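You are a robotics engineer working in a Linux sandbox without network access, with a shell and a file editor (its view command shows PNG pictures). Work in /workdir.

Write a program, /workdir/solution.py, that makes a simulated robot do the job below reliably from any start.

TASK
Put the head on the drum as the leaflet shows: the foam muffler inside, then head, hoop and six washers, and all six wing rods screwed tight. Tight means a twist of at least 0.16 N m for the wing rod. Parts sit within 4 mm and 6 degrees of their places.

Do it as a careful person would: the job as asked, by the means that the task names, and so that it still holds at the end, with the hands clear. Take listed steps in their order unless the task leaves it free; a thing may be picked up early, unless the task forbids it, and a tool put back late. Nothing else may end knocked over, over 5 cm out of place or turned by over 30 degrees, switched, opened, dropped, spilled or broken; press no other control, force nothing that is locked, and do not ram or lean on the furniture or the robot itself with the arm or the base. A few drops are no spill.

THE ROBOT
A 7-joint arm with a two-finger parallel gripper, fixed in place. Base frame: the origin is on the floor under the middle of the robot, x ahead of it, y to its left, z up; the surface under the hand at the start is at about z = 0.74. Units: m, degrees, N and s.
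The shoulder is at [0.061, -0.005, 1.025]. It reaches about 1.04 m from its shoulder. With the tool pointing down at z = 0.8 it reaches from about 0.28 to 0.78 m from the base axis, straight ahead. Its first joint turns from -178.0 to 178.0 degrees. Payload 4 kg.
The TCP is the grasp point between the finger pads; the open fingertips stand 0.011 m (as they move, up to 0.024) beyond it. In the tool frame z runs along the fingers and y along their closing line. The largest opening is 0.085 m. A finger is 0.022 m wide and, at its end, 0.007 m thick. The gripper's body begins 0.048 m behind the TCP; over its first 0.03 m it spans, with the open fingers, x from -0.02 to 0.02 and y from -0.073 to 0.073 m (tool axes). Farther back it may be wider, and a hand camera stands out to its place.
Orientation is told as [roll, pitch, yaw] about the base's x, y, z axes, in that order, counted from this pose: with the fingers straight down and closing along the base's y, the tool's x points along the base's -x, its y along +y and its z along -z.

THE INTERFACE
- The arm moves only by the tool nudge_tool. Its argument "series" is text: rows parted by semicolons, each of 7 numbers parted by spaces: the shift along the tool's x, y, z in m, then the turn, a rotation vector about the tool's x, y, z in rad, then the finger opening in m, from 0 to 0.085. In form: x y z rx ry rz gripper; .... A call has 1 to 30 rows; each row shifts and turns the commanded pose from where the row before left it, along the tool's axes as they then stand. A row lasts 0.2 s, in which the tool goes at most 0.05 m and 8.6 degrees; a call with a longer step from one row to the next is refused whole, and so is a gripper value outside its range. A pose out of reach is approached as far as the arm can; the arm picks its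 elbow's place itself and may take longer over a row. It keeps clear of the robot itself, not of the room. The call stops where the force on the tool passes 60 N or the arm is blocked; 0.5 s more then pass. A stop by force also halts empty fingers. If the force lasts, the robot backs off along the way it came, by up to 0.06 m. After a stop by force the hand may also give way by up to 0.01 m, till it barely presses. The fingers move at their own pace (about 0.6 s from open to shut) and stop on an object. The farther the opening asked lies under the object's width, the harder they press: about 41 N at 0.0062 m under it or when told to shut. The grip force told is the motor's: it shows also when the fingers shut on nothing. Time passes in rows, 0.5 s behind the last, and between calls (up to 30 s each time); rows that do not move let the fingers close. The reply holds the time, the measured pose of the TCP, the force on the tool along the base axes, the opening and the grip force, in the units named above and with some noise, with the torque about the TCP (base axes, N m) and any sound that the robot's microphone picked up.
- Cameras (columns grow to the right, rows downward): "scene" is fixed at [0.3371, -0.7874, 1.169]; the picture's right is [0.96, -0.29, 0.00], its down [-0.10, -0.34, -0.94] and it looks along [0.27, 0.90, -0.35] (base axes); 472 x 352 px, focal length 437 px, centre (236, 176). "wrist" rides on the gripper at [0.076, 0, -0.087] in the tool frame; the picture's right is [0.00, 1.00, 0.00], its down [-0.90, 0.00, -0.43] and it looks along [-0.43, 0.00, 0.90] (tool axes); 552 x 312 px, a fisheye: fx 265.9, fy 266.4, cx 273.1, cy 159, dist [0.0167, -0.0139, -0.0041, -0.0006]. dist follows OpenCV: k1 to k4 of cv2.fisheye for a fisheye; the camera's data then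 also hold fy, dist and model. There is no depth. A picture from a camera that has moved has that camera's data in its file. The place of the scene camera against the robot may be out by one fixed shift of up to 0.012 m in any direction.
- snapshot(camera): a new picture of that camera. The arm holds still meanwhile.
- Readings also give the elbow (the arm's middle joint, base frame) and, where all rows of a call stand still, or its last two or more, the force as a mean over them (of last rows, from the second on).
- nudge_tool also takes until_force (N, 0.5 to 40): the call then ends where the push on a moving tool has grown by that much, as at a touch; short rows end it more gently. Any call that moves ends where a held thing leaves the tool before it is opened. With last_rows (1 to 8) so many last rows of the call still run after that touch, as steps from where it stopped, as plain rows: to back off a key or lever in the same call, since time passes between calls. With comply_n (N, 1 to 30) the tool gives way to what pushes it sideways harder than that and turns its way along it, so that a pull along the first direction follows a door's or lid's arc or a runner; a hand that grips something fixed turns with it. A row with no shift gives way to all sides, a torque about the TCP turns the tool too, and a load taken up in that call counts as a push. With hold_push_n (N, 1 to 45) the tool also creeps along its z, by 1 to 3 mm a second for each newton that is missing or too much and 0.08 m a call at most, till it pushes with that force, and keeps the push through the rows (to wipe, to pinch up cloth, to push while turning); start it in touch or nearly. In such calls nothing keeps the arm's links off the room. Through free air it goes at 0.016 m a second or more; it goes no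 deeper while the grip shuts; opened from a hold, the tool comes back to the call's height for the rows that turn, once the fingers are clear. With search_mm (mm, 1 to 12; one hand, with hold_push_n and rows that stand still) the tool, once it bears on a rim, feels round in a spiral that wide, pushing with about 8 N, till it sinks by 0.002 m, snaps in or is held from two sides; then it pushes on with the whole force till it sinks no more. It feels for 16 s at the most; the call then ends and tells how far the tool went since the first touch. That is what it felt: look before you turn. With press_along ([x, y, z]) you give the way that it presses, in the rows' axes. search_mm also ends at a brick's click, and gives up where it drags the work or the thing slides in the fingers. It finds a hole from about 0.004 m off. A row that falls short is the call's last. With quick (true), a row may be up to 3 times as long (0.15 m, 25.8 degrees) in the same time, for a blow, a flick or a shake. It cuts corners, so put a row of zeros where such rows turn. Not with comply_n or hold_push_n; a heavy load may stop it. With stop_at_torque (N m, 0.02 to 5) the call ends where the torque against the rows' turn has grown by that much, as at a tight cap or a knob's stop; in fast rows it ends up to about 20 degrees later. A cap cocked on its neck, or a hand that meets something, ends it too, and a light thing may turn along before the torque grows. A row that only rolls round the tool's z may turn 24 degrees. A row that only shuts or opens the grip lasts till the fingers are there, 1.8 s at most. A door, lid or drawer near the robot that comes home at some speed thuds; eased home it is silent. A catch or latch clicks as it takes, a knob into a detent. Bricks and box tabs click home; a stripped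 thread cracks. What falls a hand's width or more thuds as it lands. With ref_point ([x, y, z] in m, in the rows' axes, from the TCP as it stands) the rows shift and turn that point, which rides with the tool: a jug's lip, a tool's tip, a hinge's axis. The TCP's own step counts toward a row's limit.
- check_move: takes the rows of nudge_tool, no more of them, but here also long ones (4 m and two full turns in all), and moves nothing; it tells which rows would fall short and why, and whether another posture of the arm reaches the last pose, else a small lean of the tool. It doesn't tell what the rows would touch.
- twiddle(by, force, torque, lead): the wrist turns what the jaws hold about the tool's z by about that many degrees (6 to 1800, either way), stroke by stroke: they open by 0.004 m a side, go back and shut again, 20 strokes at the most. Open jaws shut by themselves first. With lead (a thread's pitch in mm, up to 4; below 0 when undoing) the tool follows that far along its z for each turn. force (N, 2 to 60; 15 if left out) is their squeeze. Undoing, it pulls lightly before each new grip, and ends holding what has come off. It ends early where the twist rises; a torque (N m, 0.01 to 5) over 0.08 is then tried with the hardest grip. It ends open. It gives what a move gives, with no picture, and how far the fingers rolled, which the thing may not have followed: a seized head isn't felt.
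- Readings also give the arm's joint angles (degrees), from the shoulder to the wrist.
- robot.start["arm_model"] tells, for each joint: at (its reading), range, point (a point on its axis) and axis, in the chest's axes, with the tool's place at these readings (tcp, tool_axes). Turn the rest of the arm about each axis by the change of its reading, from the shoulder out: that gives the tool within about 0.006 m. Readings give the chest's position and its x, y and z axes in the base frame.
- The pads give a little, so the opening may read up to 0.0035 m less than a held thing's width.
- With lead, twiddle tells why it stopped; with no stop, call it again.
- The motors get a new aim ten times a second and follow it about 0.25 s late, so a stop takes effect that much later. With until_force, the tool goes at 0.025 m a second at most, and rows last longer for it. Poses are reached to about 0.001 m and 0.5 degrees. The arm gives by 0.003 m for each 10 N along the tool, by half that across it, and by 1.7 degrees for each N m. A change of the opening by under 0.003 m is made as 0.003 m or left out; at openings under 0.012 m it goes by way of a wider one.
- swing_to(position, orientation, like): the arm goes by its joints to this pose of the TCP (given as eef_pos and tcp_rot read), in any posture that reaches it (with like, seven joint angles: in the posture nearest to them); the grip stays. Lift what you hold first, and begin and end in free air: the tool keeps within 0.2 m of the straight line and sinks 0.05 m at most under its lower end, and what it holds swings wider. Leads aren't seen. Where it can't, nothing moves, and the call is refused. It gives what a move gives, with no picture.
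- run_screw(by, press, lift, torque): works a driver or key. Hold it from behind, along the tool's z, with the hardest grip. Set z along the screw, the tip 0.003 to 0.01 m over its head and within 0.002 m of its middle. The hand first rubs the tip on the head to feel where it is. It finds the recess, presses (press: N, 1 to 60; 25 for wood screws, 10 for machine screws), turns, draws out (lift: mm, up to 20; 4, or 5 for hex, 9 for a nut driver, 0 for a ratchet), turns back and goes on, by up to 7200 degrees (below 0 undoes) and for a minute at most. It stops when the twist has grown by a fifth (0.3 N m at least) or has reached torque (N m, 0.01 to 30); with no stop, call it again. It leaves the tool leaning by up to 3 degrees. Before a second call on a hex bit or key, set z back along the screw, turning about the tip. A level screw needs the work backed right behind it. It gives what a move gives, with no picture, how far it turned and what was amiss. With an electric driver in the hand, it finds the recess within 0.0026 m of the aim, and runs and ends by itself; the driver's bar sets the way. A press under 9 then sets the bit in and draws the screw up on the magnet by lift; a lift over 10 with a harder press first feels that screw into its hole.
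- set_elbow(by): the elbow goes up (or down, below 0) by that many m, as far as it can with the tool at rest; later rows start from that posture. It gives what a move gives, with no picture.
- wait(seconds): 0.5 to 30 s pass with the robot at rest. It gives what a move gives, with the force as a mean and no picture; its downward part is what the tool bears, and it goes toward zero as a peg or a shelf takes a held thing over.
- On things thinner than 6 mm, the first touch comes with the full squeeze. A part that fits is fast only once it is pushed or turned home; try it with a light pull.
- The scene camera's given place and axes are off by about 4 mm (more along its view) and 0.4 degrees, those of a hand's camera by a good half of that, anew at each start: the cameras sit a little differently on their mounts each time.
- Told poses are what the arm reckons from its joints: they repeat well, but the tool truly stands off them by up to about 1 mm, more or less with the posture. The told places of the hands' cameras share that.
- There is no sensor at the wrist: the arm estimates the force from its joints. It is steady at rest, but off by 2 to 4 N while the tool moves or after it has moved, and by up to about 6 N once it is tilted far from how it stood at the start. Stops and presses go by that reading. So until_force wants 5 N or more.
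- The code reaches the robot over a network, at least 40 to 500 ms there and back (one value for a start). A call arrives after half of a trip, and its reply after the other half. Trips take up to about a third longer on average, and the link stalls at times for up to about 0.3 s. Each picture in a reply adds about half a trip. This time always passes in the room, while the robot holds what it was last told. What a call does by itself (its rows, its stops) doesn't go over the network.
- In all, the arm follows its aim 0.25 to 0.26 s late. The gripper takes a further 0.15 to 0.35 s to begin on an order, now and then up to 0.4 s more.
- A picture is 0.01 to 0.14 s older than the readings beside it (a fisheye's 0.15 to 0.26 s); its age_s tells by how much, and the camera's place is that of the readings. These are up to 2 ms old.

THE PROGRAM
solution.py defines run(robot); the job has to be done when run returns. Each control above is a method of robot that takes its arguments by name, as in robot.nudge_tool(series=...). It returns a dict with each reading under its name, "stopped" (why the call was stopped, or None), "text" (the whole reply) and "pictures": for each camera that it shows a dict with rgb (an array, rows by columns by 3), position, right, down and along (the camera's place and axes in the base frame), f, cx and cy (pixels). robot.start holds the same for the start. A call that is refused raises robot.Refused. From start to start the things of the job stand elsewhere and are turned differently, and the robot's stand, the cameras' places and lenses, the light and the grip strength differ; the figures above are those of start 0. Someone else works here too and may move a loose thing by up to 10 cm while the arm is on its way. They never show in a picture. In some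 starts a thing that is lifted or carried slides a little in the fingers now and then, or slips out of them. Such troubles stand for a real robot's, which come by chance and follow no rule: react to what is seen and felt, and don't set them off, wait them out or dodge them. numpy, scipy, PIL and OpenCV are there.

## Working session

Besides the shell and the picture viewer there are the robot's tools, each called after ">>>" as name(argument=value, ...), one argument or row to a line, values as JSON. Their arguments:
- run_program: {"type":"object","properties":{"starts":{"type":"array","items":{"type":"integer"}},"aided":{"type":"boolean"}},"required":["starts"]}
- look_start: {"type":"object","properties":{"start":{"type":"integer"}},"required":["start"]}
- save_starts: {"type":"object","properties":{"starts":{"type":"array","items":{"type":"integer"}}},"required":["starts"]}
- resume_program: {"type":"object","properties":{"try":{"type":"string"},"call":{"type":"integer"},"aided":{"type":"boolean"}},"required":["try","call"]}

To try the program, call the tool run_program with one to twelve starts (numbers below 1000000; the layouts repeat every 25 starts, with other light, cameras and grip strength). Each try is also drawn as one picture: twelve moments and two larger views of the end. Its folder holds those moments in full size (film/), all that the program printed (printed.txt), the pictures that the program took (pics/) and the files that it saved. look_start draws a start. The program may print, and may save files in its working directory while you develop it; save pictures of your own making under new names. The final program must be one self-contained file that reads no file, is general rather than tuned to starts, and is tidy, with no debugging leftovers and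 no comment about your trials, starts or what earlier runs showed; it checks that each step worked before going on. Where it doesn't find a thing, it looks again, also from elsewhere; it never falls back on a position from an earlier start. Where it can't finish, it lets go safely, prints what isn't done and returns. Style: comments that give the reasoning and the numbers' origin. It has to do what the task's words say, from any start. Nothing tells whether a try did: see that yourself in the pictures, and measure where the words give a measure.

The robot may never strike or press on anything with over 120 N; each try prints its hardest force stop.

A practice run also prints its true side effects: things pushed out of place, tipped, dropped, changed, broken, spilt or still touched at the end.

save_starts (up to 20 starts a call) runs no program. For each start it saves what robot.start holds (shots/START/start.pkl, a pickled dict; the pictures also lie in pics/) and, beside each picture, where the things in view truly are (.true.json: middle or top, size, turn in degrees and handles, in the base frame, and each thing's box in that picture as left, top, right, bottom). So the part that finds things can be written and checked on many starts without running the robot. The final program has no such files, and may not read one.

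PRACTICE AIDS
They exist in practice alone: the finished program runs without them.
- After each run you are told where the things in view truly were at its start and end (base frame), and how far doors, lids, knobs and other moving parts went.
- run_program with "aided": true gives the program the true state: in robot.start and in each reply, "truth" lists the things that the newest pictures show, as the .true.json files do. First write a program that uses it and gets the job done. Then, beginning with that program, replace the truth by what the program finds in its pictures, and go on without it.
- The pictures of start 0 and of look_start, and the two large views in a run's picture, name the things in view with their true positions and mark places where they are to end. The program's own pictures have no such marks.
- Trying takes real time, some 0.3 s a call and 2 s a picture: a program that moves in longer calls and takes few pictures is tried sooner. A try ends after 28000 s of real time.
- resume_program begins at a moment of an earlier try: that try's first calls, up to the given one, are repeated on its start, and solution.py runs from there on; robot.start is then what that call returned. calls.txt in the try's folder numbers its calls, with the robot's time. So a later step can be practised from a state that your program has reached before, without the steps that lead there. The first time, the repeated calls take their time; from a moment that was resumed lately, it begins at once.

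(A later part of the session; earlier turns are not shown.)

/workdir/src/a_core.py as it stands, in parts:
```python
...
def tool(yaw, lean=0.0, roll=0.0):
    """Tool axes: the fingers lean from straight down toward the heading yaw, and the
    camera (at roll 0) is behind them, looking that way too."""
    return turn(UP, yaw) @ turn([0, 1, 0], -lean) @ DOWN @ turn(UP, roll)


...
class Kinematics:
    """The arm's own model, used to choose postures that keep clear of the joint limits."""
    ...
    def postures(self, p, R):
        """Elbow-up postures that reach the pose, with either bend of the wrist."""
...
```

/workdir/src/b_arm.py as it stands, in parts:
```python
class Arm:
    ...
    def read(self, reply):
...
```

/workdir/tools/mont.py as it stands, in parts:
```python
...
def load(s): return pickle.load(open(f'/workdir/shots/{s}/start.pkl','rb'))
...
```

```bash
cd /workdir; ls; wc -l src/* exp/* tools/*; cat src/a_core.py src/b_arm.py src/c_view.py
```

```text
exp
pics
runs
shots
solution.py
src
start0
tools
view
  141 src/a_core.py
   81 src/b_arm.py
   52 src/c_view.py
   46 exp/base.py
   33 exp/dev.py
   19 exp/e1.py
   26 exp/e2.py
   20 exp/e3.py
   17 exp/e4.py
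   19 exp/e5.py
   25 exp/e6.py
   13 exp/e7.py
   19 tools/lib.py
   12 tools/mont.py
    3 tools/p.sh
    8 tools/show.py
   12 tools/truths.py
  546 total
import numpy as np
import cv2
from scipy import ndimage
from scipy.optimize import least_squares, minimize
from scipy.spatial.transform import Rotation

UP = np.array([0.0, 0.0, 1.0])
DOWN = np.diag([-1.0, 1.0, -1.0])      # tool axes at roll = pitch = yaw = 0


class Failed(Exception):
    """A step could not be done."""


def unit(v):
    v = np.asarray(v, float)
    return v / np.linalg.norm(v)


def turn(axis, degrees):
    return Rotation.from_rotvec(unit(axis) * np.radians(degrees)).as_matrix()


def heading(degrees):
    return np.array([np.cos(np.radians(degrees)), np.sin(np.radians(degrees)), 0.0])


def bearing(v):
    return float(np.degrees(np.arctan2(v[1], v[0])))


def wrap(degrees, period=360.0):
    return (degrees + period / 2) % period - period / 2


def angle(u, v):
    return float(np.degrees(np.arccos(np.clip(unit(u) @ unit(v), -1, 1))))


def at(p, z):
    return np.array([p[0], p[1], z])


def tool(yaw, lean=0.0, roll=0.0):
    """Tool axes: the fingers lean from straight down toward the heading yaw, and the
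    camera (at roll 0) is behind them, looking that way too."""
    return turn(UP, yaw) @ turn([0, 1, 0], -lean) @ DOWN @ turn(UP, roll)


def frame(z, y):
    """Axes with the given z, and a y as near as can be to the given one."""
    z = unit(z)
    x = unit(np.cross(y, z))
    return np.column_stack([x, np.cross(z, x), z])


def tip_reach(opening):
    """How far the fingertips stand beyond the TCP. They swing on parallel links, 57.5 mm long,
    which gives the stated 11 mm when open and 24 mm when shut."""
    return np.sqrt(0.0575 ** 2 - (opening / 2 - 0.0055) ** 2) - 0.033


class Kinematics:
    """The arm's own model, used to choose postures that keep clear of the joint limits."""

    def __init__(self, start):
        model = start["arm_model"]
        chest = np.array(start["chest position"])
        self.zero = np.array(model["at"], float)
        self.limit = np.array(model["range"], float)
        self.points = np.array(model["point"]) + chest
        self.axes = np.array([unit(a) for a in model["axis"]])
        self.cross = np.array([np.cross(np.eye(3), a) for a in self.axes])
        self.tcp = np.array(model["tcp"]) + chest
        self.tool_axes = Rotation.from_matrix(np.array(model["tool_axes"]).T).as_matrix()

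    def forward(self, q):
        """TCP, tool axes, and the place and axis of every joint."""
        R, t = np.eye(3), np.zeros(3)
        points, axes = np.empty((7, 3)), np.empty((7, 3))
        for i, a in enumerate(np.radians(q - self.zero)):
            points[i], axes[i] = R @ self.points[i] + t, R @ self.axes[i]
            K = self.cross[i]
            R = R @ (np.eye(3) + np.sin(a) * K + (1 - np.cos(a)) * K @ K)
            t = points[i] - R @ self.points[i]
        return R @ self.tcp + t, R @ self.tool_axes, points, axes

    def solve(self, p, R, q, steps=40):
        """Damped least squares from q, with the elbow's swivel (joint 3) nearly held."""
        q = np.array(q, float)
        weight = np.array([1, 1, 0.05, 1, 1, 1, 1])
        for _ in range(steps):
            here, axes_now, points, axes = self.forward(q)
            error = np.r_[p - here, 0.3 * Rotation.from_matrix(R @ axes_now.T).as_rotvec()]
            size = np.linalg.norm(error)
            if size < 3e-4:
                return q
            J = np.vstack([np.cross(axes, here - points).T, 0.3 * axes.T]) * weight
            step = weight * (J.T @ np.linalg.solve(J @ J.T + 2e-4 * np.eye(6), error))
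            q += np.degrees(step * min(1.0, 0.5 / np.abs(step).max()))
        return None

    def margin(self, q):
        """Degrees left to the nearest joint limit; a nearly straight elbow counts as one."""
        return min(np.min(q - self.limit[:, 0]), np.min(self.limit[:, 1] - q), q[3] - 12)

    def postures(self, p, R):
        """Elbow-up postures that reach the pose, with either bend of the wrist."""
        wrist = p - 0.31 * R[:, 2]
        found = []
        for swivel in (0, 25, -25, 55, -55):
            seed = [bearing(wrist - self.points[0]) + 0.5 * swivel, 40, swivel, 80, 0, 0, 0]
            q = self.aim_wrist(wrist, R, np.array(seed, float))
            q = None if q is None else self.solve(p, R, q)
            if q is None:
                continue
            for flip in (0, 1):
                other = wrap(q + flip * np.array([0, 0, 0, 0, 180, -2 * q[5], 180]))
                other = self.solve(p, R, other)
                if other is not None and self.margin(wrap(other)) > 0:
                    found.append(wrap(other))
        return found

    def aim_wrist(self, wrist, R, q):
        """A first guess: joints 1, 2 and 4 bring the wrist there, 5 to 7 give the orientation."""
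        for _ in range(15):
            _, _, points, axes = self.forward(q)
            error = wrist - points[5]
            if np.linalg.norm(error) < 0.004:
                break
            J = np.cross(axes[[0, 1, 3]], points[5] - points[[0, 1, 3]]).T
            step = J.T @ np.linalg.solve(J @ J.T + 1e-3 * np.eye(3), error)
            q[[0, 1, 3]] += np.degrees(step * min(1.0, 0.4 / np.abs(step).max()))
        else:
            if np.linalg.norm(error) > 0.02:
                return None
        _, straight, _, axes = self.forward(q)
        basis = frame(axes[4], axes[5])
        a, b, c = Rotation.from_matrix(basis.T @ R @ straight.T @ basis).as_euler("ZYZ", degrees=True)
        q[4:] = a, b, c * np.sign(axes[4] @ axes[6])
        return q


class Arm:
    """Moves the tool to poses given in the base frame."""

    def __init__(self, robot):
        self.robot = robot
        self.kin = Kinematics(robot.start)
        self.read(robot.start)
        self.grip = min(self.opening, 0.085)
        self.rebase()

    def read(self, reply):
        self.reply = reply
        self.p = np.array(reply["eef_pos"], float)
        self.R = Rotation.from_euler("xyz", reply["tcp_rot"], degrees=True).as_matrix() @ DOWN
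        self.q = np.array(reply["joint angles"], float)
        self.force = np.array(reply["wrist_force"], float)
        self.opening = reply["opening"]
        self.stopped = reply["stopped"]
        return reply

    def rebase(self):
        """Rows count from the commanded pose, which is not told: take the measured one for it."""
        self.aim_p, self.aim_R = self.p, self.R

    def send(self, rows, **options):
        for i in range(0, len(rows), 30):
            series = "; ".join(" ".join("%.6f" % x for x in row) for row in rows[i:i + 30])
            self.read(self.robot.nudge_tool(series=series, **options))
            if self.stopped:
                break

    def follow(self, poses, step=0.045, twist=8.0, **options):
        """Goes through the poses in straight legs; True if nothing stopped it."""
        rows, p0, R0 = [], self.aim_p, self.aim_R
        for p, R in poses:
            shift, spin = p - p0, Rotation.from_matrix(R0.T @ R).as_rotvec()
            n = int(np.ceil(max(np.linalg.norm(shift) / step, np.degrees(np.linalg.norm(spin)) / twist, 1)))
            for i in range(n):
                axes = R0 @ Rotation.from_rotvec(spin * i / n).as_matrix()
                rows.append([*(axes.T @ shift / n), *(spin / n), self.grip])
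            p0, R0 = np.array(p, float), R
        self.send(rows, **options)
        self.aim_p, self.aim_R = p0, R0
        if self.stopped:
            self.rebase()
        return not self.stopped

    def move(self, p, R=None, **options):
        return self.follow([(np.array(p, float), self.aim_R if R is None else R)], **options)

    def shift(self, by, **options):
        return self.move(self.aim_p + by, **options)

    def settle(self, p=None, R=None, within=0.0003):
        """In free air: takes out what is left of the pose error."""
        p = self.aim_p if p is None else p
        R = self.aim_R if R is None else R
        for _ in range(4):
            self.rest()
            off = np.degrees(Rotation.from_matrix(self.R.T @ R).magnitude())
            if np.linalg.norm(self.p - p) < within and off < 0.3:
                break
            self.rebase()
            self.move(p, R, step=0.01)
        self.aim_p, self.aim_R = np.array(p, float), R

    def rest(self, seconds=0.5):
        self.read(self.robot.wait(seconds=seconds))

    def set_grip(self, opening):
        self.grip = float(np.clip(opening, 0, 0.085))
        self.send([[0, 0, 0, 0, 0, 0, self.grip]])
        return self.opening

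    def swing(self, p, R, q):
        rpy = Rotation.from_matrix(R @ DOWN.T).as_euler("xyz", degrees=True)
        self.read(self.robot.swing_to(position=[float(x) for x in p], orientation=[float(x) for x in rpy],
                                      like=[float(x) for x in q]))
        self.aim_p, self.aim_R = np.array(p, float), R


class View:
    """A picture of the hand's fisheye camera. `mount` holds what is known of the camera's
    seat error: a shift (m) and a turn (rad) in the camera's own axes."""

    def __init__(self, picture, mount):
        self.rgb = np.asarray(picture["rgb"], np.float32)
        self.height, self.width = self.rgb.shape[:2]
        told = np.column_stack([picture["right"], picture["down"], picture["along"]])
        self.told_axes = Rotation.from_matrix(told).as_matrix()
        self.told_origin = np.array(picture["position"], float)
        self.focal = np.array([picture["f"], picture.get("fy", picture["f"])])
        self.centre = np.array([picture["cx"], picture["cy"]]) - PIXEL_CENTRE
        self.k = np.array(picture["dist"], float)
        self.seat(mount)

    def seat(self, mount):
        self.origin = self.told_origin + self.told_axes @ mount[:3]
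        self.axes = self.told_axes @ Rotation.from_rotvec(mount[3:6]).as_matrix()

    def bend(self, theta):
        t = theta * theta
        return theta * (1 + t * (self.k[0] + t * (self.k[1] + t * (self.k[2] + t * self.k[3]))))

    def project(self, points):
        c = (np.asarray(points) - self.origin) @ self.axes
        r = np.maximum(np.hypot(c[..., 0], c[..., 1]), 1e-9)
        theta = np.arctan2(r, c[..., 2])
        radius = self.bend(np.minimum(theta, 1.3)) + 5 * np.maximum(theta - 1.3, 0)
        return self.centre + self.focal * c[..., :2] * (radius / r)[..., None]

    def rays(self, pixels):
        m = (np.asarray(pixels, float) - self.centre) / self.focal
        radius = np.maximum(np.hypot(m[..., 0], m[..., 1]), 1e-9)
        theta = radius.copy()
        for _ in range(6):
            theta = np.minimum(theta + radius - self.bend(theta), 1.4)
        c = np.concatenate([m * (np.sin(theta) / radius)[..., None], np.cos(theta)[..., None]], -1)
        return c @ self.axes.T

    def on_level(self, pixels, z):
        d = self.rays(pixels)
        return self.origin + d * ((z - self.origin[2]) / np.minimum(d[..., 2], -1e-3))[..., None]

    def sample(self, image, pixels, outside=0.0):
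        """The image's values at these pixels, interpolated."""
        flat = np.asarray(pixels).reshape(-1, 2)
        layers = image.reshape(self.height, self.width, -1)
        values = [ndimage.map_coordinates(layers[..., i], [flat[:, 1], flat[:, 0]], order=1, cval=outside)
                  for i in range(layers.shape[2])]
        return np.stack(values, -1).reshape(np.shape(pixels)[:-1] + image.shape[2:])
```

```bash
cd /workdir; cat exp/dev.py; cat exp/e7.py; cat tools/lib.py tools/show.py tools/p.sh tools/truths.py; cat /tmp/cal.py
```

```text
import pickle
np.set_printoptions(precision=4, suppress=True, linewidth=160)
def st(a,tag=''):
    print(tag,'p',a.p,'err',((a.p-a.aim_p)*1000).round(1),'rot %.2f'%np.degrees(Rotation.from_matrix(a.R.T@a.aim_R).magnitude()),'F',a.force,'T',a.reply.get('ft_torque'),'op',a.opening,a.reply['grasp_force'],'q',a.q.round(),'t',a.reply['clock'], ('STOP '+a.stopped[:70]) if a.stopped else '', a.reply.get('sound',''))
NS=[0]
def snap(a,name='w',cam='wrist',show=()):
    rep=a.robot.snapshot(camera=cam); pic=rep['pictures'][cam]; NS[0]+=1
    pickle.dump(dict(pic=pic,p=a.p,R=a.R,q=a.q,truth=rep.get('truth'),opening=a.opening),open('shot_%03d_%s.pkl'%(NS[0],name),'wb'))
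    cv2.imwrite('shot_%03d_%s.png'%(NS[0],name),pic['rgb'][:,:,::-1])
    for t in rep.get('truth',[]):
        if any(n in t['name'] for n in show): print('   T',t['name'],t['centre'],t.get('yaw'),t.get('tilt'),t.get('foot_top_z'))
    return rep
def best(a,p,R):
    ps=a.kin.postures(np.array(p,float),R)
    return max(ps,key=lambda q:min(a.kin.margin(q),35)-0.15*abs(q[2])-0.02*np.abs(q-a.q).max())
def sw(a,p,R):
    q=best(a,p,R); a.swing(np.array(p,float),R,q); st(a,'swing %s'%q.round())
def go(a,p,R,h=0.98):
    p=np.array(p,float)
    if a.aim_p[2]<h-0.01: a.move(at(a.aim_p,h))
    q=best(a,p,R); q2=a.kin.solve(at(p,h),R,q)
    a.swing(at(p,h),R,q if q2 is None else q2); st(a,'swing %s'%q.round()); a.move(p,R); st(a,'  down')
def variant(tag):
    import os
    for k in range(100):
        try:
            os.close(os.open('/workdir/runs/var_%s_%d'%(tag,k),os.O_CREAT|os.O_EXCL)); return k
        except FileExistsError: pass
def head_pose(c,z,az,phi,roll,t=0.004,w=0.018):
    R=tool(az,90-phi,roll); A=at(c,z)-0.107*heading(az)
    n=np.sin(np.radians(phi))*heading(az)+np.cos(np.radians(phi))*UP
    return A+n*w/2+R[:,2]*(t-tip_reach(w)),R
def run(robot):
    a=Arm(robot); D=np.array([0.743,0.065,0]); E=np.array([0.73,0.36,0])
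    k=variant('e7')
    phi,t,w=[(22,0.020,0.021),(22,0.002,0.015),(22,0.010,0.018),(22,0.032,0.026)][k%4]; print('VAR',phi,t)
    a.grip=0.036; az=58
    p,R=head_pose(E,0.787,az,phi,90,t,w)
    a.move(at(a.p,0.98)); 
    go(a,p-R[:,2]*(0.012+t),R)
    a.move(p,step=0.01); st(a)
    a.set_grip(0); st(a,'shut'); snap(a,show=['head'])
    a.shift(UP*0.05,step=0.01); st(a,'lift'); snap(a,show=['head'])
    a.shift(UP*0.10,step=0.01); st(a,'lift'); snap(a,show=['head']); a.rest(5); st(a); snap(a,cam='scene',show=['head'])
    a.move(a.aim_p,tool(az,90,90),twist=3); st(a,'level'); snap(a,show=['head']); a.rest(10); snap(a,cam='scene',show=['head'])
import pickle,glob,sys,json
PIXEL_CENTRE=0.0
for f in ['a_core','b_arm','c_view']: exec(open(f'/workdir/src/{f}.py').read())
np.set_printoptions(precision=4,suppress=True,linewidth=170)
def shots(run,pat='*'):
    return [pickle.load(open(f,'rb')) for f in sorted(glob.glob(f'/workdir/runs/{run}/shot_{pat}.pkl'))]
def circle(c,r,n=90):
    t=np.linspace(0,2*np.pi,n); return np.array(c)+r*np.stack([np.cos(t),np.sin(t),0*t],1)
def overlay(v,curves,sc=4,crop=None):
    im=cv2.resize(np.clip(v.rgb,0,255).astype(np.uint8),None,fx=sc,fy=sc,interpolation=cv2.INTER_CUBIC)[:,:,::-1].copy()
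    cols=[(0,255,0),(255,0,255),(255,255,0),(0,0,255),(255,0,0),(0,255,255)]
    for i,c in enumerate(curves):
        u=(v.project(c)+0.5)*sc-0.5
        for x,y in u:
            if abs(x)<1e4 and abs(y)<1e4: cv2.circle(im,(int(x*16),int(y*16)),16,cols[i%6],-1,cv2.LINE_AA,4)
    if crop is not None:
        x,y,w,h=crop; x=int(np.clip(x-w/2,0,v.width-w)); y=int(np.clip(y-h/2,0,v.height-h))
        im=im[y*sc:(y+h)*sc,x*sc:(x+w)*sc]
    return im
import sys, cv2, numpy as np
# usage: show.py out scale cols files...
out,sc,cols=sys.argv[1],float(sys.argv[2]),int(sys.argv[3])
ims=[cv2.imread(f) for f in sys.argv[4:]]
H=max(i.shape[0] for i in ims);W=max(i.shape[1] for i in ims)
ims=[cv2.resize(cv2.copyMakeBorder(i,0,H-i.shape[0],0,W-i.shape[1],0),None,fx=sc,fy=sc,interpolation=cv2.INTER_CUBIC) for i in ims]
while len(ims)%cols: ims.append(np.zeros_like(ims[0]))
cv2.imwrite(out,np.vstack([np.hstack(ims[i:i+cols]) for i in range(0,len(ims),cols)]))
#!/bin/bash
# compact printed.txt
sed -E 's/ T \[[^]]*\]//; s/ q \[[^]]*\]//; s/ +/ /g' /workdir/runs/$1/printed.txt | cut -c1-${2:-200}
import json, pickle, numpy as np
for s in range(25):
    d=pickle.load(open(f'shots/{s}/start.pkl','rb'))
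    th={}
    for cam in ['scene','wrist']:
        for t in json.load(open(f'shots/{s}/pics/000_{cam}.true.json'))['things']:
            th[(t['name'],tuple(t['centre']))]=t
    print('== start',s,d['eef_pos'],d['tcp_rot'],'chestz',d['chest position'][2],'J',d['joint angles'])
    for k,t in sorted(th.items()):
        if 'washer' in k[0] or 'hoop' in k[0]: continue
        if 'yaw' not in t: print('   ',{a:b for a,b in t.items() if a!='box'}); continue
        print('   ',t['name'][-5:],*t['centre'],t['yaw'],t['tilt'],*t['foot_top_z'])
exec(open('/workdir/tools/lib.py').read())
from scipy.spatial import ConvexHull
def red(v):
    r,g,b=np.moveaxis(v.rgb,2,0); return np.clip((0.62-(g+3)/(r+3))/0.3,0,1)
for run in ['009_start0','009_start25']:
    S=shots(run)[:8]
    V=[View(s['pic'],np.zeros(6)) for s in S]
    W=[np.array([0.566,-0.115-0.045*k,0.775]) for k in range(6)]
    # outline points of red blobs
    obs=[]
    for i,v in enumerate(V):
        r,g,b=np.moveaxis(v.rgb,2,0)
        for k,w in enumerate(W):
            u=v.project(w); rad=0.008*266/np.linalg.norm(w-v.origin)
            if not(rad+8<u[0]<552-rad-8 and rad+8<u[1]<312-rad-8): continue
            m=(g<0.5*r)&(r>50)
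            lab,n=ndimage.label(ndimage.binary_fill_holes(m))
            yy,xx=np.mgrid[:312,:552]; near=np.hypot(xx-u[0],yy-u[1])<rad
            l=np.bincount(lab[near])[1:]
            if len(l)==0 or l.max()<rad*rad: continue
            mm=lab==l.argmax()+1
            c=np.array([xx[mm].mean(),yy[mm].mean()])
            # radial edges on G channel
            pts=[]
            for a in np.arange(0,360,15):
                d=heading(a)[:2]; t=np.arange(0,rad*2,0.25); P=c+t[:,None]*d
                ins=v.sample(mm.astype(np.float32),P)>0.5
                e=np.nonzero(ins)[0].max()
                if e+12>=len(t): continue
                G=v.sample(g,P); lo,hi=G[max(e-8,0)],G[e+10]
                if hi-lo<25: continue
                j=np.arange(max(e-8,0),e+11); x=np.interp((lo+hi)/2,np.maximum.accumulate(G[j]),t[j])
                pts.append(c+x*d)
            if len(pts)>20: obs.append((i,k,np.array(pts),c))
    def res(x,full=False):
        out=[]
        for v in V: v.seat(x[:6])
        for i,k,pts,c in obs:
            w=W[k]+[x[6+2*k],x[7+2*k],0]
            P=np.vstack([circle(at(w,x[18]),x[20],40),circle(at(w,x[19]),x[20],40)])
            U=V[i].project(P); eq=ConvexHull(U).equations
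            out.append((pts@eq[:,:2].T+eq[:,2]).max(1))
        return out if full else np.concatenate(out)
    x0=np.r_[np.zeros(18),0.779,0.770,0.008]
    r=least_squares(res,x0,loss='soft_l1',f_scale=0.3,x_scale=1e-3)
    print(run,len(obs),'mount',r.x[:3]*1000,np.degrees(r.x[3:6]),'\n',r.x[6:18]*1000,r.x[18:],'rms',np.sqrt(np.mean(r.fun**2)))
    np.save(f'/workdir/runs/{run}/mount.npy',r.x[:6])
    out=res(r.x,True)
    for i in range(len(V)):
        o=[]
        for (j,k,pts,c),e in zip(obs,out):
            if j!=i: continue
            d=pts-c; d/=np.linalg.norm(d,axis=1)[:,None]
            s=np.linalg.lstsq(np.c_[d,np.ones(len(d))],e,rcond=None)[0]; o.append('%d:(%.1f %.1f r%.1f)'%(k,*s))
        print(i,S[i]['pic']['age_s'],' '.join(o))
    print(S[0]['pic']['f'],S[0]['pic']['cx'],S[0]['pic']['cy'],S[0]['pic']['dist'])
```

View /workdir/start0/pics/000_scene.png

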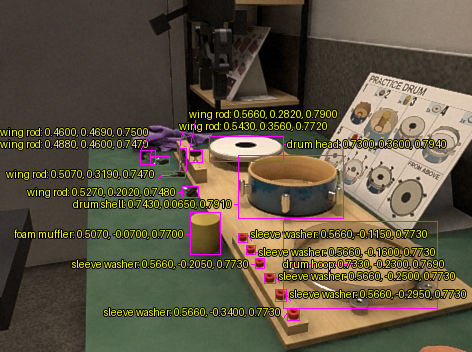

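View /workdir/start0/pics/000_wrist.png

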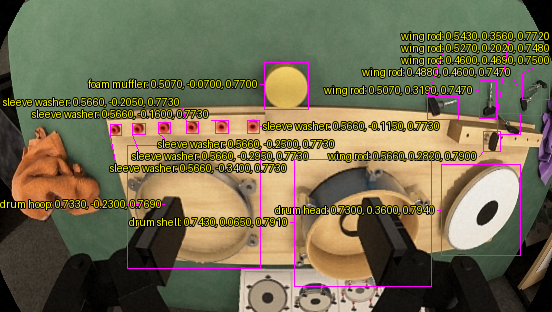

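```bash
cd /workdir; cat > tools/rods.py <<'E'
import json, pickle, numpy as np
for s in range(25):
    d=pickle.load(open(f'shots/{s}/start.pkl','rb'))
    th={}
    for cam in ['scene','wrist']:
        for t in json.load(open(f'shots/{s}/pics/000_{cam}.true.json'))['things']:
            th[(t['name'],tuple(t['centre']))]=t
    sh=[t for k,t in th.items() if 'shell' in k[0]][0]
    yaw={5:45,6:-45}.get(s,0); c,sn=np.cos(np.radians(yaw)),np.sin(np.radians(yaw))
    o=np.array(sh['centre'][:2])-0.035*np.array([c,sn])
    out=[]
    for k,t in sorted(th.items()):
        if 'rod' in k[0] or 'muff' in k[0]:
            v=np.array(t['centre'][:2])-o; a,b=v@[c,sn],v@[-sn,c]
            out.append('%s(%d,%d,%d|y%d t%d)'%('M' if 'muff' in k[0] else '',a*1000,b*1000,t['centre'][2]*1000,t.get('yaw',0)-yaw,t.get('tilt',0)))
    print(s,o.round(3),' '.join(out))
E
python3 tools/rods.py; cat shots/0/pics/000_wrist.true.json | head -c 1500
```

```text
0 [0.708 0.065] M(-200,-135,770|y41 t0) (-247,403,750|y120 t75) (-219,395,747|y39 t96) (-200,254,747|y-74 t96) (-180,137,748|y19 t80) (-164,291,772|y-91 t14) (-142,216,790|y0 t0)
{"time_s": 0.0, "things": [{"name": "drum head", "centre": [0.73, 0.36, 0.794], "size": [0.214, 0.214, 0.014], "yaw": -90.0, "tilt": 0, "foot_top_z": [0.787, 0.8], "box": [441, 164, 520, 255]}, {"name": "foam muffler", "centre": [0.507, -0.07, 0.77], "size": [0.055, 0.055, 0.061], "yaw": 41.0, "tilt": 0, "foot_top_z": [0.74, 0.801], "box": [264, 62, 308, 109]}, {"name": "sleeve washer", "centre": [0.566, -0.115, 0.773], "size": [0.016, 0.015, 0.012], "yaw": -90.0, "tilt": 0, "foot_top_z": [0.767, 0.779], "box": [247, 120, 259, 133]}, {"name": "drum hoop", "centre": [0.733, -0.23, 0.769], "size": [0.234, 0.267, 0.03], "yaw": -90.0, "tilt": 0, "foot_top_z": [0.754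, 0.784], "box": [127, 145, 260, 268]}, {"name": "sleeve washer", "centre": [0.566, -0.16, 0.773], "size": [0.016, 0.015, 0.012], "yaw": -90.0, "tilt": 0, "foot_top_z": [0.767, 0.779], "box": [215, 120, 228, 133]}, {"name": "sleeve washer", "centre": [0.566, -0.25, 0.773], "size": [0.016, 0.015, 0.012], "yaw": -90.0, "tilt": 0, "foot_top_z": [0.767, 0.779], "box": [158, 122, 170, 133]}, {"name": "sleeve washer", "centre": [0.566, -0.205, 0.773], "size": [0.016, 0.015, 0.012], "yaw": -90.0, "tilt": 0, "foot_top_z": [0.767, 0.779], "box": [186, 121, 198, 133]}, {"name": "sleeve washer", "centre": [0.566, -0.295, 0.773], "size": [0.016, 0.015, 0.012], "yaw": -90.0, "tilt": 0, "foot_top_z": [0.767, 0.779], "box": [132, 123, 145, 134]}, {"name": "sleeve washer", "centre": [0.566, -0.34, 0.773], "size": [0.016, 0.015, 0.012]Traceback (most recent call last):
  File "/workdir/tools/rods.py", line 8, in <module>
    sh=[t for k,t in th.items() if 'shell' in k[0]][0]
       ~~~~~~~~~~~~~~~~~~~~~~~~~~~~~~~~~~~~~~~~~~~~^^^
IndexError: list index out of range
```

```bash
cd /workdir; python3 - <<'E'
import re
s=open('tools/rods.py').read()
s=s.replace("""    sh=[t for k,t in th.items() if 'shell' in k[0]][0]
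""","""    sh=[t for k,t in th.items() if 'shell' in k[0] or 'hoop' in k[0] or 'head' in k[0]][0]
    off=[0.035,0] if 'shell' in sh['name'] else [0.025,-0.295] if 'hoop' in sh['name'] else [0.022,0.295]
""").replace("o=np.array(sh['centre'][:2])-0.035*np.array([c,sn])","o=np.array(sh['centre'][:2])-off[0]*np.array([c,sn])-off[1]*np.array([-sn,c])")
open('tools/rods.py','w').write(s)
E
python3 tools/rods.py; ls runs; ls runs/011*
```

```text
0 [0.708 0.065] M(-200,-135,770|y41 t0) (-247,403,750|y120 t75) (-219,395,747|y39 t96) (-200,254,747|y-74 t96) (-180,137,748|y19 t80) (-164,291,772|y-91 t14) (-142,216,790|y0 t0)
1 [0.658 0.015] M(-201,-103,770|y141 t0) (-209,300,747|y-130 t96) (-203,199,747|y-97 t96) (-180,335,748|y-152 t79) (-121,207,789|y-25 t7) (-117,156,761|y157 t96) (-101,475,747|y-57 t96)
2 [0.658 0.065] M(-155,-110,784|y-100 t0) (-216,436,747|y-59 t96) (-205,234,747|y-34 t96) (-201,346,747|y-77 t96) (-176,383,758|y-90 t60) (-163,153,761|y5 t96)
3 [0.658 0.165] M(-230,-131,770|y-19 t0) (-212,286,747|y155 t96) (-209,221,747|y144 t96) (-181,420,747|y-14 t96) (-142,216,790|y0 t0) (-142,263,790|y0 t0) (-88,144,761|y-153 t96)
4 [ 0.658 -0.035] M(-228,-105,770|y-128 t0) (-289,430,747|y179 t96) (-271,310,747|y131 t96) (-192,318,747|y128 t96) (-167,460,747|y-123 t81) (-133,149,790|y-82 t1) (-106,200,761|y9 t96)
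5 [0.419 0.582] M(-135,-121,784|y-180 t0) (-127,440,757|y-20 t60) (-185,354,751|y-68 t104) (-217,274,747|y25 t96) (-161,264,789|y-103 t4) (-200,133,747|y-119 t96) (-106,211,761|y-193 t96)
6 [ 0.582 -0.419] M(-208,140,770|y48 t0) (-183,196,747|y149 t96) (-229,246,747|y153 t96) (-141,169,790|y0 t0) (-190,302,747|y-42 t96) (-217,398,747|y-23 t96) (-141,357,790|y0 t0)
7 [0.658 0.065] M(-238,-96,770|y-150 t0) (-307,401,747|y124 t96) (-239,273,747|y20 t96) (-231,437,747|y-82 t96) (-194,331,747|y-135 t81) (-142,216,790|y0 t0) (-67,154,761|y68 t96)
8 [ 0.708 -0.135] M(-201,-115,770|y-49 t0) (-243,331,747|y4 t96) (-241,398,747|y97 t96) (-220,95,747|y-48 t96) (-203,399,747|y102 t96) (-191,354,750|y-107 t75) (-142,216,790|y0 t0)
9 [0.658 0.015] M(-235,-130,770|y67 t0) (-275,356,747|y-85 t96) (-220,232,747|y-139 t96) (-186,151,747|y-173 t96) (-174,414,749|y159 t78) (-142,217,790|y0 t0) (-89,463,747|y132 t96)
10 [ 0.658 -0.035] M(-212,-126,770|y-140 t0) (-258,370,747|y-12 t96) (-226,458,746|y-16 t90) (-209,289,747|y19 t96) (-201,396,747|y16 t96) (-142,169,790|y0 t0) (-142,216,790|y0 t0)
11 [ 0.708 -0.085] M(-132,-100,784|y-90 t0) (-234,347,747|y-44 t96) (-223,198,747|y-103 t96) (-216,445,747|y-28 t96) (-142,217,790|y0 t0) (-142,405,790|y0 t0) (-42,147,761|y34 t96)
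12 [ 0.658 -0.135] M(-226,-95,770|y-162 t0) (-259,389,747|y82 t96) (-253,271,747|y61 t96) (-200,283,747|y-29 t96) (-186,415,747|y-173 t96) (-142,216,790|y0 t0) (-91,148,761|y-27 t96)
13 [0.658 0.165] M(-221,-117,770|y75 t0) (-203,169,747|y-72 t96) (-203,348,747|y-95 t96) (-200,256,747|y-90 t96) (-199,289,746|y143 t83) (-199,423,747|y31 t96) (-142,216,790|y0 t0)
14 [ 0.658 -0.035] M(-231,-122,767|y-89 t90) (-290,285,747|y-26 t96) (-199,174,747|y132 t96) (-194,403,747|y-5 t96) (-184,265,747|y-22 t96) (-182,323,747|y-30 t96) (-105,153,761|y132 t96)
15 [0.658 0.165] M(-132,-100,784|y-90 t0) (-229,344,746|y-177 t84) (-209,335,747|y6 t96) (-189,251,747|y6 t96) (-189,399,748|y-139 t80) (-161,367,789|y83 t2) (-61,157,761|y-108 t96)
16 [0.708 0.065] M(-228,-110,770|y-41 t0) (-218,250,750|y161 t75) (-201,395,747|y-109 t96) (-196,309,753|y-139 t96) (-191,124,747|y-170 t96) (-180,321,747|y-3 t96) (-174,180,772|y161 t1)
17 [ 0.658 -0.035] M(-150,-101,784|y-45 t0) (-237,419,747|y43 t96) (-222,272,747|y99 t96) (-208,326,747|y143 t96) (-174,482,749|y-101 t95) (-142,216,790|y0 t0) (-43,157,761|y-90 t96)
18 [0.658 0.065] M(-132,-100,784|y-90 t0) (-260,343,747|y76 t96) (-250,236,747|y-34 t96) (-178,461,748|y-165 t78) (-142,169,790|y0 t0) (-142,216,790|y0 t0) (-142,358,790|y0 t0)
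19 [0.708 0.065] M(-238,-132,770|y-1 t0) (-282,397,747|y-143 t96) (-218,261,747|y179 t96) (-208,320,747|y81 t96) (-208,419,747|y-122 t96) (-190,216,747|y-130 t96) (-90,147,761|y-48 t96)
20 [0.708 0.015] M(-237,151,770|y-69 t0) (-257,381,747|y-41 t96) (-228,325,747|y153 t96) (-211,431,747|y134 t96) (-172,330,772|y-31 t0) (-108,221,763|y-153 t77) (-37,154,761|y-34 t96)
21 [0.658 0.165] M(-125,-98,784|y-89 t0) (-196,319,747|y-128 t81) (-193,256,750|y-82 t75) (-183,-124,752|y-101 t72) (-168,440,747|y-40 t96) (-142,310,790|y0 t0) (-27,156,761|y-55 t96)
22 [0.658 0.065] M(-201,-109,770|y94 t0) (-294,397,747|y173 t96) (-229,315,747|y-102 t96) (-216,396,747|y35 t96) (-201,186,747|y7 t96) (-142,216,790|y0 t0) (-45,144,761|y69 t96)
23 [0.658 0.165] M(-219,-129,770|y14 t0) (-244,287,747|y78 t96) (-220,387,747|y-100 t96) (-208,321,747|y-108 t96) (-201,431,747|y-106 t96) (-142,216,790|y0 t0) (-127,140,761|y117 t96)
24 [0.708 0.015] M(-195,-112,777|y150 t17) (-257,404,747|y-24 t96) (-250,219,747|y108 t96) (-196,199,751|y-176 t77) (-168,351,772|y-63 t5) (-152,457,746|y142 t89) (-74,154,761|y-8 t96)
002_start1
004_start0
005_start0
006_start0
007_start0
008_start2
009_start0
009_start25
010_start0
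011_start0
011_start25
011_start50
011_start75
var_e7_0
var_e7_1
var_e7_2
var_e7_3
runs/011_start0:
calls.txt
film
film.png
pics
printed.txt
shot_001_w.pkl
shot_001_w.png
shot_002_w.pkl
shot_002_w.png
shot_003_w.pkl
shot_003_w.png
shot_004_w.pkl
shot_004_w.png
shot_005_w.pkl
shot_005_w.png
shot_006_w.pkl
shot_006_w.png
solution.py

runs/011_start25:
calls.txt
film
film.png
pics
printed.txt
shot_001_w.pkl
shot_001_w.png
shot_002_w.pkl
shot_002_w.png
shot_003_w.pkl
shot_003_w.png
shot_004_w.pkl
shot_004_w.png
shot_005_w.pkl
shot_005_w.png
shot_006_w.pkl
shot_006_w.png
solution.py

runs/011_start50:
calls.txt
film
film.png
pics
printed.txt
shot_001_w.pkl
shot_001_w.png
shot_002_w.pkl
shot_002_w.png
shot_003_w.pkl
shot_003_w.png
shot_004_w.pkl
shot_004_w.png
shot_005_w.pkl
shot_005_w.png
shot_006_w.pkl
shot_006_w.png
solution.py

runs/011_start75:
calls.txt
film
film.png
pics
printed.txt
shot_001_w.pkl
shot_001_w.png
shot_002_w.pkl
shot_002_w.png
shot_003_w.pkl
shot_003_w.png
shot_004_w.pkl
shot_004_w.png
shot_005_w.pkl
shot_005_w.png
shot_006_w.pkl
shot_006_w.png
solution.py
```

```bash
cd /workdir; python3 - <<'E'
exec(open('tools/lib.py').read())
import time
d=pickle.load(open('shots/0/start.pkl','rb'))
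print(d.keys()); print(d['arm_model']); print(d['text'][:1500])
k=Kinematics(d)
t=time.time(); ps=k.postures(np.array([0.6,0.1,0.85]),tool(180)); print(time.time()-t); print(np.array(ps).round())
E
ls runs/009_start0/*.png
```

```text
dict_keys(['stopped', 'text', 'clock', 'eef_pos', 'tcp_rot', 'wrist_force', 'ft_torque', 'opening', 'grasp_force', 'joint angles', 'elbow', 'chest position', 'chest axes', 'pictures', 'arm_model'])
{'at': [13.76, 24.87, 38.63, 79.45, -15.41, 80.96, -155.35], 'range': [[-175.0, 175.0], [-126.0, 126.0], [-175.0, 175.0], [2.0, 145.0], [-175.0, 175.0], [-117.0, 117.0], [-175.0, 175.0]], 'point': [[0.06, 0.0, -0.1284], [0.0613, -0.0052, 0.0], [0.1487, 0.0096, 0.1909], [0.237, 0.0364, 0.3801], [0.4264, -0.0438, 0.3457], [0.5215, -0.0873, 0.3291], [0.5216, -0.0872, 0.1617]], 'axis': [[0.0, 0.0, 1.0], [-0.2379, 0.9713, 0.0], [-0.4084, -0.1, -0.9073], [0.3643, 0.8935, -0.2625], [-0.8976, 0.412, 0.1568], [0.4172, 0.9088, -0.0001], [-0.0003, 0.0003, 1.0]], 'slides': [False, False, False, False, False, False, False], 'tcp': [0.5217, -0.0872, 0.0196], 'tool_axes': [[-1.0, 0.0001, -0.0003], [0.0001, 1.0, -0.0003], [0.0003, -0.0003, -1.0]]}
clock: 0.0
eef_pos: [0.5215, -0.0872, 1.0444]
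tcp_rot: [0.0, 0.0, 0.0]
wrist_force: [0.0, 0.0, 0.0]
ft_torque: [0.0, 0.0, 0.0]
opening: 0.0851
grasp_force: 0.0
joint angles: [13.8, 24.9, 38.6, 79.4, -15.4, 81.0, -155.3]
elbow: [0.237, 0.0359, 1.4051]
chest position: [-0.0, -0.0, 1.0248]
chest axes: [[1.0, -0.0004, 0.0], [0.0004, 1.0, 0.0], [0.0, 0.0, 1.0]]
0.006999969482421875
[[  10.   43.    0.   80.   -0.   57.  -10.]
 [  24.   44.   25.   81.  -20.   59.    5.]
 [  -3.   46.  -25.   80.   21.   59.  -26.]
 [  -3.   46.  -25.   80. -159.  -59.  154.]
 [  39.   52.   55.   82.  -44.   69.   22.]
 [  39.   52.   55.   82.  136.  -69. -158.]
 [ -16.   56.  -55.   79.   46.   69.  -43.]
 [ -16.   55.  -55.   79. -134.  -69.  137.]]
runs/009_start0/film.png
runs/009_start0/shot_001_cal.png
runs/009_start0/shot_002_cal.png
runs/009_start0/shot_003_cal.png
runs/009_start0/shot_004_cal.png
runs/009_start0/shot_005_cal.png
runs/009_start0/shot_006_washer.png
runs/009_start0/shot_007_hoop.png
runs/009_start0/shot_008_ear.png
runs/009_start0/shot_009_lug.png
runs/009_start0/shot_010_head.png
runs/009_start0/shot_011_head.png
runs/009_start0/shot_012_rack.png
runs/009_start0/shot_013_rod.png
runs/009_start0/shot_014_rod.png
runs/009_start0/shot_015_rod.png
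```

```bash
cd /workdir; R=runs/009_start0; python3 tools/show.py view/a.png 1.6 2 $R/shot_006_washer.png $R/shot_007_hoop.png $R/shot_008_ear.png $R/shot_009_lug.png $R/shot_012_rack.png $R/shot_013_rod.png $R/shot_014_rod.png $R/shot_015_rod.png
```

```text
(no output)
```

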